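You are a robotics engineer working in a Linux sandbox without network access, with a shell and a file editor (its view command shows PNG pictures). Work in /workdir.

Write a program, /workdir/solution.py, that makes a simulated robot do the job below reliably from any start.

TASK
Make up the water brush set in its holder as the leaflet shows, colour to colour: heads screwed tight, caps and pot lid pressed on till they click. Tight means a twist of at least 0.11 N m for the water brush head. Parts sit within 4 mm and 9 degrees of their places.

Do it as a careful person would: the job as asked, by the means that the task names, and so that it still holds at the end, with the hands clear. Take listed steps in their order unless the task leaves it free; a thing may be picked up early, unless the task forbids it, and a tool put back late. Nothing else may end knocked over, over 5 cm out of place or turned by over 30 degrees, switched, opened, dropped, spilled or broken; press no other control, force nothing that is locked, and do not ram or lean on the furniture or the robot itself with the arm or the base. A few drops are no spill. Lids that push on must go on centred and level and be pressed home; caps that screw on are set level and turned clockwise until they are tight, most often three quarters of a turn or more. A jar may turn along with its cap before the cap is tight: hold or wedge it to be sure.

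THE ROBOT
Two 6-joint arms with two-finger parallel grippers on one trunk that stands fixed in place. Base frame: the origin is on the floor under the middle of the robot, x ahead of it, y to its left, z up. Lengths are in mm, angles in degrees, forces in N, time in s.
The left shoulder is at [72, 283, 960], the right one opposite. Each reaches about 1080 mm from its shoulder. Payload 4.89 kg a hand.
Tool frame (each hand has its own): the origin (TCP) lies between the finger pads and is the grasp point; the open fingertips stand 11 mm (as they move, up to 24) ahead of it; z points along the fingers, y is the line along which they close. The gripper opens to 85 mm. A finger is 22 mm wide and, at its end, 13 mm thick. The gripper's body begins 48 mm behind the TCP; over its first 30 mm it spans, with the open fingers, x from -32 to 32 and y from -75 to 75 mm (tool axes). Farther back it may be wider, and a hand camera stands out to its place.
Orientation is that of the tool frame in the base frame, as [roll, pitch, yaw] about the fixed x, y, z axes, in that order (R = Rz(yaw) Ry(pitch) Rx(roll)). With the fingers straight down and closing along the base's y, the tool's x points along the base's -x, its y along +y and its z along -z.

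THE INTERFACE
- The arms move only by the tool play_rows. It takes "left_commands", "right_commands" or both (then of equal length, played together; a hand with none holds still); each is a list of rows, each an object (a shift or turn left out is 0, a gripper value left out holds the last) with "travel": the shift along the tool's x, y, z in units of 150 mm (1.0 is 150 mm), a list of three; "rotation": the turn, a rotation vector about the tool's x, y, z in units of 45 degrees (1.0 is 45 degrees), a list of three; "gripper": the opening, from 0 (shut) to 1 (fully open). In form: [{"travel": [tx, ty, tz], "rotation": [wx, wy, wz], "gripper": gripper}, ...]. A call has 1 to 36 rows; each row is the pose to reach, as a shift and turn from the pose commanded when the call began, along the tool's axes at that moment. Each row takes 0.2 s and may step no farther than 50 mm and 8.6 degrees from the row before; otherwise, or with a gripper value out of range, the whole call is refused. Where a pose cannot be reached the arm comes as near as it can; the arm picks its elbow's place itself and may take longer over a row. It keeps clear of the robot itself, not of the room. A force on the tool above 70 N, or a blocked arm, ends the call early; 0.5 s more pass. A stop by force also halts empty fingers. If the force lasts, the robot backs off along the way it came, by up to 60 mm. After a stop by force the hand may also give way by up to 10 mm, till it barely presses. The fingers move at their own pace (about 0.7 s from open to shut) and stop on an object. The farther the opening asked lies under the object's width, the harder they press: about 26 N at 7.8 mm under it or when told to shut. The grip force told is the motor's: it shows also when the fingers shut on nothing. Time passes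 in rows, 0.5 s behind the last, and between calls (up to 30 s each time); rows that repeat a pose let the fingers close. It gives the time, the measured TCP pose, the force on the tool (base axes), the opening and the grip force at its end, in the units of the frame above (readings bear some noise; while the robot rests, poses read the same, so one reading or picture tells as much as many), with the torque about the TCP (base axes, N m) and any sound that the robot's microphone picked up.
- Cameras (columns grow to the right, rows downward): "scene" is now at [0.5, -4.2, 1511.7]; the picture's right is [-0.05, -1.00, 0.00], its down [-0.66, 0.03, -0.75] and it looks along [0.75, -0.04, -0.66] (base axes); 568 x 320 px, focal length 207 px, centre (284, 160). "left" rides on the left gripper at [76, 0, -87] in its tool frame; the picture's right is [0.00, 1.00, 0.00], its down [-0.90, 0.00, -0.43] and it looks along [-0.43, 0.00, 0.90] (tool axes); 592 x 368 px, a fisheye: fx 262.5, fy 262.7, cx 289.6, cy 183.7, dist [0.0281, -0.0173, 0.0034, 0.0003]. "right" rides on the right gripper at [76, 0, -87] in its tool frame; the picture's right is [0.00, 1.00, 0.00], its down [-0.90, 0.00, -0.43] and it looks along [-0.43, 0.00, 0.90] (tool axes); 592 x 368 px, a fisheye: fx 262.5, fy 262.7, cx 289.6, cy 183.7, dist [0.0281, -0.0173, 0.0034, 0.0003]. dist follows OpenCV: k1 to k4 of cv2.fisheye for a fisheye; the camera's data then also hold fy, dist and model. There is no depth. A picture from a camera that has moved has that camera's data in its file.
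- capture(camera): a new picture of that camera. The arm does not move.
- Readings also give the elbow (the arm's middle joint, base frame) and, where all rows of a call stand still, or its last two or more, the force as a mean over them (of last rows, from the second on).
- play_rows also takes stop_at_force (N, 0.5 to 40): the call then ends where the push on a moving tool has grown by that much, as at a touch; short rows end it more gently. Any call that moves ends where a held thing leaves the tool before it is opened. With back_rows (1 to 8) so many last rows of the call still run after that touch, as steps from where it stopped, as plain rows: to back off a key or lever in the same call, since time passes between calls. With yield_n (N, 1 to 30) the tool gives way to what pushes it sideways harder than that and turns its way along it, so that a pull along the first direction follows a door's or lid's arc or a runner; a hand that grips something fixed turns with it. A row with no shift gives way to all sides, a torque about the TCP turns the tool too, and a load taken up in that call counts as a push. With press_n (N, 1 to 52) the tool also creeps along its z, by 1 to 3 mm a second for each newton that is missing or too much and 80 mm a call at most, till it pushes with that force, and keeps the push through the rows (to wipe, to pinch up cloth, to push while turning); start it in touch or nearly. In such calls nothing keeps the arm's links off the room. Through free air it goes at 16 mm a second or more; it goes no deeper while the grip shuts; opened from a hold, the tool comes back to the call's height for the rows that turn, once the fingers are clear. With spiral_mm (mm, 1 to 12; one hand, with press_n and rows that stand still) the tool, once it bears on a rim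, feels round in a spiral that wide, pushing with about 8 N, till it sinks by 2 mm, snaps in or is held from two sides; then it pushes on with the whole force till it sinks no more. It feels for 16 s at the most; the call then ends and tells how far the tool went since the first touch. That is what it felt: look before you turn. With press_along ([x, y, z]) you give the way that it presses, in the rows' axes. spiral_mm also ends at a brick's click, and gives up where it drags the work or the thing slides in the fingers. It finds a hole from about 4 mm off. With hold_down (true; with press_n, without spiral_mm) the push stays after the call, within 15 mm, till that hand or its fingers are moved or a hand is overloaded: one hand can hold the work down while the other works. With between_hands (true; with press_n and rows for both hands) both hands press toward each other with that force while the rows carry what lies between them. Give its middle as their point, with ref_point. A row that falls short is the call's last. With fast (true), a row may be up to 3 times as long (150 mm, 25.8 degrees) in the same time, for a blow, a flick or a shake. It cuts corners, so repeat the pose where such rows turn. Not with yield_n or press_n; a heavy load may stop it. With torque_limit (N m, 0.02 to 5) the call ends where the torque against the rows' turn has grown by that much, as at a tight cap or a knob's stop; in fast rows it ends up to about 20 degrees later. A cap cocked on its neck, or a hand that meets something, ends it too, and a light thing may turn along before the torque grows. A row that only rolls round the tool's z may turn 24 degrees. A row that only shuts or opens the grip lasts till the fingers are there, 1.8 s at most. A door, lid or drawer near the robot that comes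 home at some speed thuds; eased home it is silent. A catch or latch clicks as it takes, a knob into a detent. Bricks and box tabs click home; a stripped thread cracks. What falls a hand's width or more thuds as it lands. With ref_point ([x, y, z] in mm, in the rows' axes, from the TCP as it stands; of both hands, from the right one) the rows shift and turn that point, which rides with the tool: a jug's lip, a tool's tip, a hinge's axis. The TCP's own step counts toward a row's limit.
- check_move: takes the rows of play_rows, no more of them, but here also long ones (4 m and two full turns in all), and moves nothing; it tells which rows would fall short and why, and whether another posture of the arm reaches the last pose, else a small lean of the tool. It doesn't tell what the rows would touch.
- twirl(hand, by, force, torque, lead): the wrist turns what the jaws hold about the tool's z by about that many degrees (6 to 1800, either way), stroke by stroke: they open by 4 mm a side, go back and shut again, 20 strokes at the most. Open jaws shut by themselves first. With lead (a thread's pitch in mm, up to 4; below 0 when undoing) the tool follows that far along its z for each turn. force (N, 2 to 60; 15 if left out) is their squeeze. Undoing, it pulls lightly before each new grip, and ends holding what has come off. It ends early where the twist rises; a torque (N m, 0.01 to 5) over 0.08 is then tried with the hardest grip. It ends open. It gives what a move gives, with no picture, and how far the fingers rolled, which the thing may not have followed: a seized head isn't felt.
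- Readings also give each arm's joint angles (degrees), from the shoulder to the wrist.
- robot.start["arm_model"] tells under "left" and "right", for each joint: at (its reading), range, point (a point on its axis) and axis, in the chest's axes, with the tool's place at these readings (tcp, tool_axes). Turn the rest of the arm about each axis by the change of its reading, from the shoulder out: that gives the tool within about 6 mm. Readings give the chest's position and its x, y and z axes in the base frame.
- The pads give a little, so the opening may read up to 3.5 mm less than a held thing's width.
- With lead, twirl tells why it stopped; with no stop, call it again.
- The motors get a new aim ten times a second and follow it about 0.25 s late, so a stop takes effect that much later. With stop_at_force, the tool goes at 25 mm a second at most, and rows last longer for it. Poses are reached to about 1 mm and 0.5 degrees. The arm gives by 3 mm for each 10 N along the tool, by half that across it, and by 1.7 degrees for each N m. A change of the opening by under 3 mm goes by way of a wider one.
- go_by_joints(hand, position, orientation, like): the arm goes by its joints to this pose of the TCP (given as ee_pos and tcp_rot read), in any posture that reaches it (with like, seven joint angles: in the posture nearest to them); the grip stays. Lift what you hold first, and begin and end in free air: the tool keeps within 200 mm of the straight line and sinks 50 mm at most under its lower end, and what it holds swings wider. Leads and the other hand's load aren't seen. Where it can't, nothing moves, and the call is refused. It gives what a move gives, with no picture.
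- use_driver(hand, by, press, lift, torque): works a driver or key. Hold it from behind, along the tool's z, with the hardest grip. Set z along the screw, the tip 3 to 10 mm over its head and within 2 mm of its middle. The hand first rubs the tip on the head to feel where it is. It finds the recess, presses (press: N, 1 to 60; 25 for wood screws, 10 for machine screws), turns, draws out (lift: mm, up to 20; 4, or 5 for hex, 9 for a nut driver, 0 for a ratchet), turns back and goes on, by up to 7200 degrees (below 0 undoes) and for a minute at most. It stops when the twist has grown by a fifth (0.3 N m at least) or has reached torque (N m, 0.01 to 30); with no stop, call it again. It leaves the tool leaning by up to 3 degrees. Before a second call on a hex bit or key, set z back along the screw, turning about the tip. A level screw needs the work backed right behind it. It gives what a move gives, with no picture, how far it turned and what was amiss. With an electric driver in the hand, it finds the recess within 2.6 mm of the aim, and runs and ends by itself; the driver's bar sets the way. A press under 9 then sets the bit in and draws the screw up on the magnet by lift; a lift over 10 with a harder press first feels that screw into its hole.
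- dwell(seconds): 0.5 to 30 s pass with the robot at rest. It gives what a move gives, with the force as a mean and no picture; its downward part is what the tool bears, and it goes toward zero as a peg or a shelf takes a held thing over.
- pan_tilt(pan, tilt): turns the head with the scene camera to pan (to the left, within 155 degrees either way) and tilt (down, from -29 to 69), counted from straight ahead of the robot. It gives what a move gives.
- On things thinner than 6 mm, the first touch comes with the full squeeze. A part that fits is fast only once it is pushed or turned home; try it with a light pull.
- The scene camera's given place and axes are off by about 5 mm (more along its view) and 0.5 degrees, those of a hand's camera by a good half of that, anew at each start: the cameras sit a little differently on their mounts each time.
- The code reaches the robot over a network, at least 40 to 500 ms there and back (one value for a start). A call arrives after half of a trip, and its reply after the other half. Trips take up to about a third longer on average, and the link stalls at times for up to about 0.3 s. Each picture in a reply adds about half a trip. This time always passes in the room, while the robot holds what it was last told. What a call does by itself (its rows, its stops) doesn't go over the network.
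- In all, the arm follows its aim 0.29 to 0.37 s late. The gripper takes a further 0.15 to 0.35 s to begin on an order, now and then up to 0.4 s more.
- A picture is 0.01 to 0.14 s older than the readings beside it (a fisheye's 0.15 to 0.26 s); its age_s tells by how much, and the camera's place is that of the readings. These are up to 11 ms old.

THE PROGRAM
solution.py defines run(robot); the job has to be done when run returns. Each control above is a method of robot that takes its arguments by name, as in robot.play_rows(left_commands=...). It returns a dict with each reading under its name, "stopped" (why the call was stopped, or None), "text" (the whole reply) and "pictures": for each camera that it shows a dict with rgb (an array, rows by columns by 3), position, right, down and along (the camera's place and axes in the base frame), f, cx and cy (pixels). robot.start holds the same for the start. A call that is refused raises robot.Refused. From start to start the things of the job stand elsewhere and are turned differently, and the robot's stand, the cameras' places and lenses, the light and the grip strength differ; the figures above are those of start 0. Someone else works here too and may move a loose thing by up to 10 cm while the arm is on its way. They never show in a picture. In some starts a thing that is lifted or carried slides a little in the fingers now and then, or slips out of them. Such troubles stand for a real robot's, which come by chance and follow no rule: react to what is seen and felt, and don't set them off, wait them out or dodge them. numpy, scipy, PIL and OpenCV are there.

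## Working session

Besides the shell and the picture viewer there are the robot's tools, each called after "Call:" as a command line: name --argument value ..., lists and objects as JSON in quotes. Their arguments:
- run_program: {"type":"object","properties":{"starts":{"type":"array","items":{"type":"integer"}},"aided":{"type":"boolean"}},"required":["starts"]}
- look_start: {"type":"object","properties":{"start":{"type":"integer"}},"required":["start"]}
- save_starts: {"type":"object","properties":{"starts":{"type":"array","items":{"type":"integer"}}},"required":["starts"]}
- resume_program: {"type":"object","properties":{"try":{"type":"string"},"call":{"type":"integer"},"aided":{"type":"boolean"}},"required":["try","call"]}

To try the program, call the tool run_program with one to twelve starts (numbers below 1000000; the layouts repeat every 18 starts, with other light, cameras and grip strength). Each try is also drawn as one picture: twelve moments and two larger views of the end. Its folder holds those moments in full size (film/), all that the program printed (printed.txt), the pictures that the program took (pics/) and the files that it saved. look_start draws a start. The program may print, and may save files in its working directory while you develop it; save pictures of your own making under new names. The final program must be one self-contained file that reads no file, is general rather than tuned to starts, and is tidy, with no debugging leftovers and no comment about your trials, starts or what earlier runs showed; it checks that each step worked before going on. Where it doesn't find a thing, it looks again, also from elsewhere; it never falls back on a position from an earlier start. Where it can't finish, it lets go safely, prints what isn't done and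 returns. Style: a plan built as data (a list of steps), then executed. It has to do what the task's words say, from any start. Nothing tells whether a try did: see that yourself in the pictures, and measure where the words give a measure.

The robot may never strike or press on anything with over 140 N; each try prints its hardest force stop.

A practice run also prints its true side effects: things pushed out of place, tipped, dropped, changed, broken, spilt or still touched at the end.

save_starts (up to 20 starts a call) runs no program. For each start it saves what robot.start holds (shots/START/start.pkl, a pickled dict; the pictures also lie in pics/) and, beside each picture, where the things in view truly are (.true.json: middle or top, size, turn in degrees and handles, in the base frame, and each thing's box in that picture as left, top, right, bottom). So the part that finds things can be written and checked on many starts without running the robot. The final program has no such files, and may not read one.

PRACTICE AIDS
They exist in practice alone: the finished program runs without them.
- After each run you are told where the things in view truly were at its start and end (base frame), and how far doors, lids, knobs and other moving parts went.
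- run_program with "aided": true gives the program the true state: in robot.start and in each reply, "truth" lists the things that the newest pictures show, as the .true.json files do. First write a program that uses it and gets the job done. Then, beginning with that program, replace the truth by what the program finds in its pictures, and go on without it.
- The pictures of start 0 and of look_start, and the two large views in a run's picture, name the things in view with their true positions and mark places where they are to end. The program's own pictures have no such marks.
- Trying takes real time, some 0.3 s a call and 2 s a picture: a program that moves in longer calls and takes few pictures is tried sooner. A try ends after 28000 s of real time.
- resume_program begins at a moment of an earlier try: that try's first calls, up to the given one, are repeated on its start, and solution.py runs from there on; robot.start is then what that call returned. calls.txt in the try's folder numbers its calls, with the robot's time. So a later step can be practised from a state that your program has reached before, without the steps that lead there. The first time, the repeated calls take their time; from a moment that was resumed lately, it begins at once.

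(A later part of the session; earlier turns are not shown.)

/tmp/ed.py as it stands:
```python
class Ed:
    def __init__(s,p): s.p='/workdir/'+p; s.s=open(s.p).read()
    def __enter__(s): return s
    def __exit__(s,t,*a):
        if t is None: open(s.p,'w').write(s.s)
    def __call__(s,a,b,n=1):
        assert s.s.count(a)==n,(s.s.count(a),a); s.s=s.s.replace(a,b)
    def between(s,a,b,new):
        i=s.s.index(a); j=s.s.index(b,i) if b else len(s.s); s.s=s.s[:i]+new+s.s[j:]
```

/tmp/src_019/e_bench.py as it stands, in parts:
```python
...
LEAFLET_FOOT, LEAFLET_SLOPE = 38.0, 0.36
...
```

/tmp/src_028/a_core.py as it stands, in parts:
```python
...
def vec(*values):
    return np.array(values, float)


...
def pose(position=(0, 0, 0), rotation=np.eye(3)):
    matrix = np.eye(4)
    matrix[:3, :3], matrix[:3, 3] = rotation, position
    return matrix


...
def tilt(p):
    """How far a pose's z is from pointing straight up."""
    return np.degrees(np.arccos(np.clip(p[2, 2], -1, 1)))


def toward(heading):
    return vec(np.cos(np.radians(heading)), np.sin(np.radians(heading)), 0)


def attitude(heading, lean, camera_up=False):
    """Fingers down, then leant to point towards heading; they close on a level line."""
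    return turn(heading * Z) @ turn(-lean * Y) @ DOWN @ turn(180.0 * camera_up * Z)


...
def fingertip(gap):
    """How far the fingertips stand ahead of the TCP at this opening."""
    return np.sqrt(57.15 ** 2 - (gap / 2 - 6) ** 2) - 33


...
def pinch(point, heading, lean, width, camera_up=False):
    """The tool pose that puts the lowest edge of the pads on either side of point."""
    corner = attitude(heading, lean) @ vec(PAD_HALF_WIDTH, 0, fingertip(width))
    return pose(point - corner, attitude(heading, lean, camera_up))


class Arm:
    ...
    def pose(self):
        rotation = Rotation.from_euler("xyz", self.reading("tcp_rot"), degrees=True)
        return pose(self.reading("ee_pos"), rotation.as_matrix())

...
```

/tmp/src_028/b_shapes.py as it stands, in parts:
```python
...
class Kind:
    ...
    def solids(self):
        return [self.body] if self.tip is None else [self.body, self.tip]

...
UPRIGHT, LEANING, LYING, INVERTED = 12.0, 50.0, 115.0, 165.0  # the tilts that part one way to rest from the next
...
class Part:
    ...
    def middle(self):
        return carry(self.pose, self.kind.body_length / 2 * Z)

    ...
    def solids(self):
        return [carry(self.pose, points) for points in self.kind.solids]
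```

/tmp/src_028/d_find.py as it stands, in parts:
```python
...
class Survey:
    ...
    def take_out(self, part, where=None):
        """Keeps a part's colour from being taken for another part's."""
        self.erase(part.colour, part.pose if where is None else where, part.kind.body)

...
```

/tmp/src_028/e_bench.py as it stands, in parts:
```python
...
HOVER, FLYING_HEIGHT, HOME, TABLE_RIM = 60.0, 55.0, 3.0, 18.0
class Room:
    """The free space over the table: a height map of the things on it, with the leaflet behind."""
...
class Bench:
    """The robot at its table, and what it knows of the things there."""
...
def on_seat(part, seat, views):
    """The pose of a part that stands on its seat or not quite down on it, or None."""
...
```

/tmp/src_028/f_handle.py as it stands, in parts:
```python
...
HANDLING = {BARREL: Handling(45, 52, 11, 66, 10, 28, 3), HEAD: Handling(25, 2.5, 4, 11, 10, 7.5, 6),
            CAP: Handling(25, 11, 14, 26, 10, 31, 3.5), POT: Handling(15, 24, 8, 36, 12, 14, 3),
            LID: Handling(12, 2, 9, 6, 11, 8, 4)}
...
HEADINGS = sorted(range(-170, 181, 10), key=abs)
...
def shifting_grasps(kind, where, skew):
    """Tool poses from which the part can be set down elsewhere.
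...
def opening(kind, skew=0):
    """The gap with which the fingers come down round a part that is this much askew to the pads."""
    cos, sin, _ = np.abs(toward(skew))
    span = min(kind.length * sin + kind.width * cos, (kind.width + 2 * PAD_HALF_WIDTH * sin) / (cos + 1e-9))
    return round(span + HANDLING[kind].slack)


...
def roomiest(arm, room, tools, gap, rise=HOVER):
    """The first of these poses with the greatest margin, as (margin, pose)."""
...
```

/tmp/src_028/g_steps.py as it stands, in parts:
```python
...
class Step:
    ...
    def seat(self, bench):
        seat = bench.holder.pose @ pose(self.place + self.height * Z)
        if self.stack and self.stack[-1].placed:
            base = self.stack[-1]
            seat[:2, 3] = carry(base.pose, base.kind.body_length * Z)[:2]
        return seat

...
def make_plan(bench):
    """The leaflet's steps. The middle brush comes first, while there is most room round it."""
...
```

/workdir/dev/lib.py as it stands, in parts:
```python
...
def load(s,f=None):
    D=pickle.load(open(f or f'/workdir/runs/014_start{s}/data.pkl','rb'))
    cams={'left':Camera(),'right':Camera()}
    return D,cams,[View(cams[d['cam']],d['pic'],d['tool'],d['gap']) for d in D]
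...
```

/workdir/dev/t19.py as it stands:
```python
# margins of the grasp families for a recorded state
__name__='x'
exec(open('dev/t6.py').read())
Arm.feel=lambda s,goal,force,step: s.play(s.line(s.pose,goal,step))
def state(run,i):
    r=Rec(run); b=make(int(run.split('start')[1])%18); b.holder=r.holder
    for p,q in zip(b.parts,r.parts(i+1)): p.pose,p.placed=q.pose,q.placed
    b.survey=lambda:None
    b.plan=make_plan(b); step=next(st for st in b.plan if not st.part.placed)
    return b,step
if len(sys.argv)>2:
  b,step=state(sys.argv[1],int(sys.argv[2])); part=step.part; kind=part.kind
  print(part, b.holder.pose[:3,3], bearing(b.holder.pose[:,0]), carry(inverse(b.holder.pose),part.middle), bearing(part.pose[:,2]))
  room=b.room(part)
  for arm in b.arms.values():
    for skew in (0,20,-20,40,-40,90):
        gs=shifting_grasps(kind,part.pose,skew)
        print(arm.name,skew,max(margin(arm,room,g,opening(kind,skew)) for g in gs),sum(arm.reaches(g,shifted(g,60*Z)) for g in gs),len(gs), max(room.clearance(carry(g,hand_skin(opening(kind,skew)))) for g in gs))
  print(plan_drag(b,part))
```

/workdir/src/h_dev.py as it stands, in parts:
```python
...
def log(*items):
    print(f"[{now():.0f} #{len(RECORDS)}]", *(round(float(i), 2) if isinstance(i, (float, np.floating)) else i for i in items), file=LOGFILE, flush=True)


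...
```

```bash
cd /workdir && python - <<'E'
exec(open('/tmp/ed.py').read())
with Ed('src/f_handle.py') as r:
    r("SKEWS = (20, -20, 90, 40, -40)","SKEWS = (20, -20, 90)")
    r("slants = ((0, 11), (15, 9), (30, 4), (0, 17), (45, 0))","slants = ((0, 11), (15, 9), (30, 4), (0, 17), (45, 0), (15, 15), (25, 14))")
    r("""    tools = [pinch(top - behind * toward(heading), heading, lean, 0)
             for (lean, behind), heading in product(((0, 11), (0, 17), (20, 0)), HEADINGS)]
""","""    tools = [pose(top, attitude(heading, lean)) @ pose(-vec(across, 0, fingertip(0)))
             for (lean, across), heading in product(((0, 0), (0, -6), (20, 11), (15, -5), (25, -5)), HEADINGS)]
""")
    r("""            spare, _ = roomiest(arm, room, shifting_grasps(kind, where, 0)[:8], opening(kind))
""","""            spare = max(roomiest(arm, room, shifting_grasps(kind, where, skew)[:28], opening(kind, skew))[0]
                        for skew in (0, 90))
""")
with Ed('src/e_bench.py') as r:
    r("""        depths = [part.middle[0] - self.holder.pose[0, 3] + 25 for part in without if part.pose is not None]
        return Room(self.holder, bodies, max(depths + [LEAFLET_FOOT]), self.blocked)
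""","""        backs = [part.middle[0] + 25 if tilt(part.pose) < UPRIGHT else part.solids[0][:, 0].max()
                 for part in without if part.pose is not None]
        return Room(self.holder, bodies, max(backs + [self.holder.pose[0, 3] + LEAFLET_FOOT]), self.blocked)
""")
    r("""        self.origin, self.leaflet, self.blocked = holder.pose[:3, 3] + self.LOW, leaflet - self.LOW[0], blocked
""","""        self.origin = holder.pose[:3, 3] + self.LOW
        self.leaflet, self.blocked = leaflet - self.origin[0], blocked
""")
E
time python dev/t19.py 029_start24 139; time python dev/t19.py 029_start31 89
```

```text
blue cap [890.57 -20.02 775.79] 0.04075378969896027 [ 34.19 102.9  -28.35] 89.04014613553761
right 0 -52.5 2 196 -46.49638940013551
right 20 -inf 0 196 -34.999981839348266
right -20 -33.0 34 196 -32.79057833481238
right 40 -inf 0 196 -17.138066476576228
right -40 -15.5 42 196 -15.069819824617412
right 90 -0.5 6 28 -0.5
left 0 -48.0 70 196 -46.49638940013551
left 20 -35.0 70 196 -34.999981839348266
left -20 -inf 0 196 -32.79057833481238
left 40 -17.5 70 196 -17.138066476576228
left -40 -15.5 66 196 -15.069819824617412
left 90 -0.5 9 28 -0.5
(<x.Arm object at 0x7f8922711bd0>, array([[ -0.78,   0.5 ,   0.37, 912.04],
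       [  0.45,   0.87,  -0.21,  90.21],
       [ -0.42,   0.  ,  -0.91, 774.55],
       [  0.  ,   0.  ,   0.  ,   1.  ]]), array([-22.94,  32.77,   0.  ]))
blue cap [890.66 -20.26 775.84] -0.0928197048164578 [-48.   -12.02 -28.35] -96.49506563257216
right 0 -0.5 136 196 -0.5
right 20 -0.5 172 196 -0.5
right -20 -0.5 126 196 -0.5
right 40 -0.5 182 196 -0.5
right -40 -0.5 126 196 -0.5
right 90 1.5 18 28 1.5
left 0 -0.5 120 196 -0.5
left 20 -0.5 118 196 -0.5
left -20 -0.5 138 196 -0.5
left 40 -0.5 116 196 -0.5
left -40 -0.5 120 196 -0.5
left 90 1.5 18 28 1.5
(<x.Arm object at 0x7f309f986120>, array([[ -0.97,   0.  ,   0.26, 831.64],
       [  0.  ,   1.  ,   0.  , -32.2 ],
       [ -0.26,   0.  ,  -0.97, 776.84],
       [  0.  ,   0.  ,   0.  ,   1.  ]]), array([-5.18, 19.32,  0.  ]))
real	0m10.198s
user	0m10.172s
sys	0m0.204s

real	0m15.650s
user	0m15.651s
sys	0m0.184s
```

```bash
cd /workdir && (timeout 560 python dev/t21.py 1 40 cap > /tmp/c.txt 2>&1 &) ; timeout 560 python dev/t21.py 2 40 head > /tmp/h.txt 2>&1; cat /tmp/c.txt /tmp/h.txt | grep -E "drag|FAIL|fails|/0\.|/1\.|Error"; wc -l /tmp/c.txt /tmp/h.txt
```

```text
cap s6 hx891 [-58.  39.] -134 drag blue cap [-6.84 18.79  0.  ] left -30 0 touch at -3.0 | direct 7s
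cap s6 hx891 [-54.  41.] -112 drag blue cap [ 0. 20.  0.] left 0 15 touch at -3.0 | 90/9.0 17s
cap s8 hx890 [ -25. -170.] -60 -20/1.5 10s
cap s1 hx941 [-55.  34.] -117 -20/0.5 14s
cap s9 hx891 [-52. 222.] -10 90/1.5 9s
cap s3 hx841 [ -22. -175.] -55 -20/1.0 11s
cap s2 hx891 [-55.  36.] -117 0/9.0n+-20/1.5 20s
cap s5 hx841 [  3. 103.] -179 drag blue cap [ 6.95 39.39  0.  ] left 20 0 touch at -3.0 | direct 18s
cap s8 hx890 [-24.  96.] -114 0/0.5 12s
cap fails 0 of 40
head s3 hx841 [-77. -76.] 73 90/0.5 12s
head s8 hx890 [ -21. -180.] 8 0/1.5 10s
head s13 hx891 [-50.  37.] -123 drag blue head [-8.45 18.13  0.  ] left -30 15 touch at -3.0 | 0/2.5n+90/5.5 24s
head s12 hx841 [-60. -61.] -65 20/0.5 17s
head s5 hx841 [-47. -45.] -82 drag blue head [-8.45 18.13  0.  ] right 0 0 touch at -3.0 | 90/6.5 22s
head s3 hx841 [-76. -78.] 71 drag blue head [ -0. -40.   0.] right 0 0 touch at -3.0 | 0/7.5 23s
  41 /tmp/c.txt
  39 /tmp/h.txt
  80 total
```

```bash
cd /workdir && awk '{print}' runs/029_start24/calls.txt | grep -nE " (212[0-9]|213[0-9])\.[0-9]" | cut -c1-140 | head; head -3 runs/029_start24/calls.txt | cut -c1-200; grep -E " (150[0-9])\.[0-9]" runs/029_start31/calls.txt | cut -c1-140; head -20 runs/024_start12/log.txt | cut -c1-150; grep -n "RESUME\|def begin" -A6 runs/024_start12/solution.py | head -30
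```

```text
943:943 2120.9 s play_rows
944:944 2123.7 s play_rows
945:945 2125.2 s play_rows
946:946 2127.1 s play_rows
947:947 2132.9 s play_rows
948:948 2136.6 s play_rows
949:949 2136.7 s capture
1 1.7 s play_rows
2 3.4 s play_rows
3 7.1 s play_rows
561 1500.9 s play_rows
562 1502.9 s play_rows
563 1504.6 s play_rows
564 1506.8 s play_rowshead: cannot open 'runs/024_start12/log.txt' for reading: No such file or directory
```

```bash
cd /workdir && python - <<'E'
import pickle,numpy as np
exec(open('/tmp/ed.py').read())
s=pickle.load(open('shots/0/start.pkl','rb'))
m={h:{k:np.array(v).tolist() for k,v in s['arm_model'][h].items()} for h in ('left','right')}
with Ed('src/h_dev.py') as r:
    r("def only(steps):", f"""MODEL = {m!r}
RESUMED = 7


def prepare(robot):
    robot.start.setdefault('arm_model', MODEL)


def resume(bench):
    if bench.robot.start['time'] > 1:
        for step in bench.plan[:RESUMED]:
            step.part.pose = step.seat(bench)
            step.begun = step.part.placed = step.part.fast = True


def only(steps):""")
with Ed('src/g_steps.py') as r:
    r("    bench = Bench(robot)\n","    prepare(robot)  #DEV\n    bench = Bench(robot)\n")
    r("        bench.plan = make_plan(bench)\n","        bench.plan = make_plan(bench)\n        resume(bench)  #DEV\n")
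E
python dev/build.py; sed -n '555,570p' runs/029_start31/calls.txt
```

```text
1850 lines
555 1475.5 s play_rows
556 1478.1 s play_rows
557 1478.4 s capture
558 1495.5 s play_rows
559 1495.8 s capture
560 1499.8 s play_rows
561 1500.9 s play_rows
562 1502.9 s play_rows
563 1504.6 s play_rows
564 1506.8 s play_rows
565 1511.2 s play_rows
566 1511.5 s capture
567 1516.4 s play_rows
568 1516.7 s capture
569 1523.8 s play_rows
570 1524.1 s capture
```

Call:
resume_program --try "029_start31" --call 565 --aided true

```text
start 31: the program ran to its end; ended at 3286 s after 593 calls; force stops 0; side effects: none; picture: runs/030_start31/film.png
truly, at the start (base frame, mm): water brush barrel middle [750.0, 105.0, 746.0], turned -91.0 degrees; water brush barrel middle [756.0, 15.0, 746.0], turned -128.0 degrees; water brush barrel middle [780.0, 165.0, 746.0], turned -93.0 degrees; water pot middle [694.0, -245.0, 761.0], turned 23.0 degrees; water brush head middle [687.0, 222.0, 763.0], turned 75.0 degrees; water brush cap middle [841.0, -7.0, 760.0], turned 70.0 degrees; water brush head middle [831.0, -223.0, 763.0], turned 22.0 degrees; water brush cap middle [871.0, -252.0, 760.0], turned -47.0 degrees; water brush head middle [691.0, 47.0, 762.0], turned -72.0 degrees; water brush cap middle [794.0, -189.0, 748.0], turned 10.0 degrees; water pot lid middle [772.0, -239.0, 746.0], turned -86.0 degrees; peg board middle [777.0, -107.0, 747.0], turned -72.0 degrees; thin brush middle [812.0, 233.0, 755.0], turned -90.0 degrees; thick brush middle [812.0, 260.0, 757.0], turned -90.0 degrees; thick brush middle [812.0, 289.0, 757.0], turned -90.0 degrees; notched board middle [797.0, 305.0, 748.0], turned -90.0 degrees
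truly, at the end (base frame, mm): water brush barrel middle [758.0, 33.0, 746.0], turned 107.0 degrees; water brush barrel middle [891.0, -20.0, 791.0], turned -93.0 degrees; water brush barrel middle [781.0, 164.0, 746.0], turned -93.0 degrees; water pot middle [694.0, -245.0, 761.0], turned 23.0 degrees; water brush head middle [685.0, -23.0, 747.0], turned -96.0 degrees; water brush cap middle [841.0, -7.0, 760.0], turned 70.0 degrees; water brush head middle [891.0, -20.0, 850.0], turned 24.0 degrees; water brush cap middle [871.0, -252.0, 760.0], turned -47.0 degrees; water brush head middle [691.0, 47.0, 762.0], turned -72.0 degrees; water brush cap middle [794.0, -189.0, 748.0], turned 10.0 degrees; water pot lid middle [772.0, -239.0, 746.0], turned -86.0 degrees; brass knob middle [722.0, 485.0, 750.0], turned -90.0 degrees; thick brush middle [812.0, 376.0, 757.0], turned -90.0 degrees; thin brush middle [812.0, 349.0, 755.0], turned -90.0 degrees; thin brush middle [812.0, 320.0, 755.0], turned -90.0 degrees; notched board middle [797.0, 305.0, 748.0], turned -90.0 degrees
Setback: the blue head is not seen where it was.
Setback: 'NoneType' object is not subscriptable.
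Setback: 'NoneType' object is not subscriptable.
Setback: 'NoneType' object is not subscriptable.
Setback: 'NoneType' object is not subscriptable.
Setback: 'NoneType' object is not subscriptable.
Setback: 'NoneType' object is not subscriptable.
Setback: 'NoneType' object is not subscriptable.
Setback: 'NoneType' object is not subscriptable.
Setback: 'NoneType' object is not subscriptable.
Setback: 'NoneType' object is not subscriptable.
Setback: 'NoneType' object is not subscriptable.
Setback: 'NoneType' object is not subscriptable.
Setback: 'NoneType' object is not subscriptable.
Setback: 'NoneType' object is not subscriptable.
Setback: 'NoneType' object is not subscriptable.
Setback: 'NoneType' object is not subscriptable.
Setback: 'NoneType' object is not subscriptable.
Setback: 'NoneType' object is not subscriptable.
Setback: 'NoneType' object is not subscriptable.
Setback: 'NoneType' object is not subscriptable.
Setback: 'NoneType' object is not subscriptable.
Setback: 'NoneType' object is not subscriptable.
Setback: 'NoneType' object is not subscriptable.
Not done: blue head, red head, green cap, blue cap, red cap, white pot, yellow lid.
```

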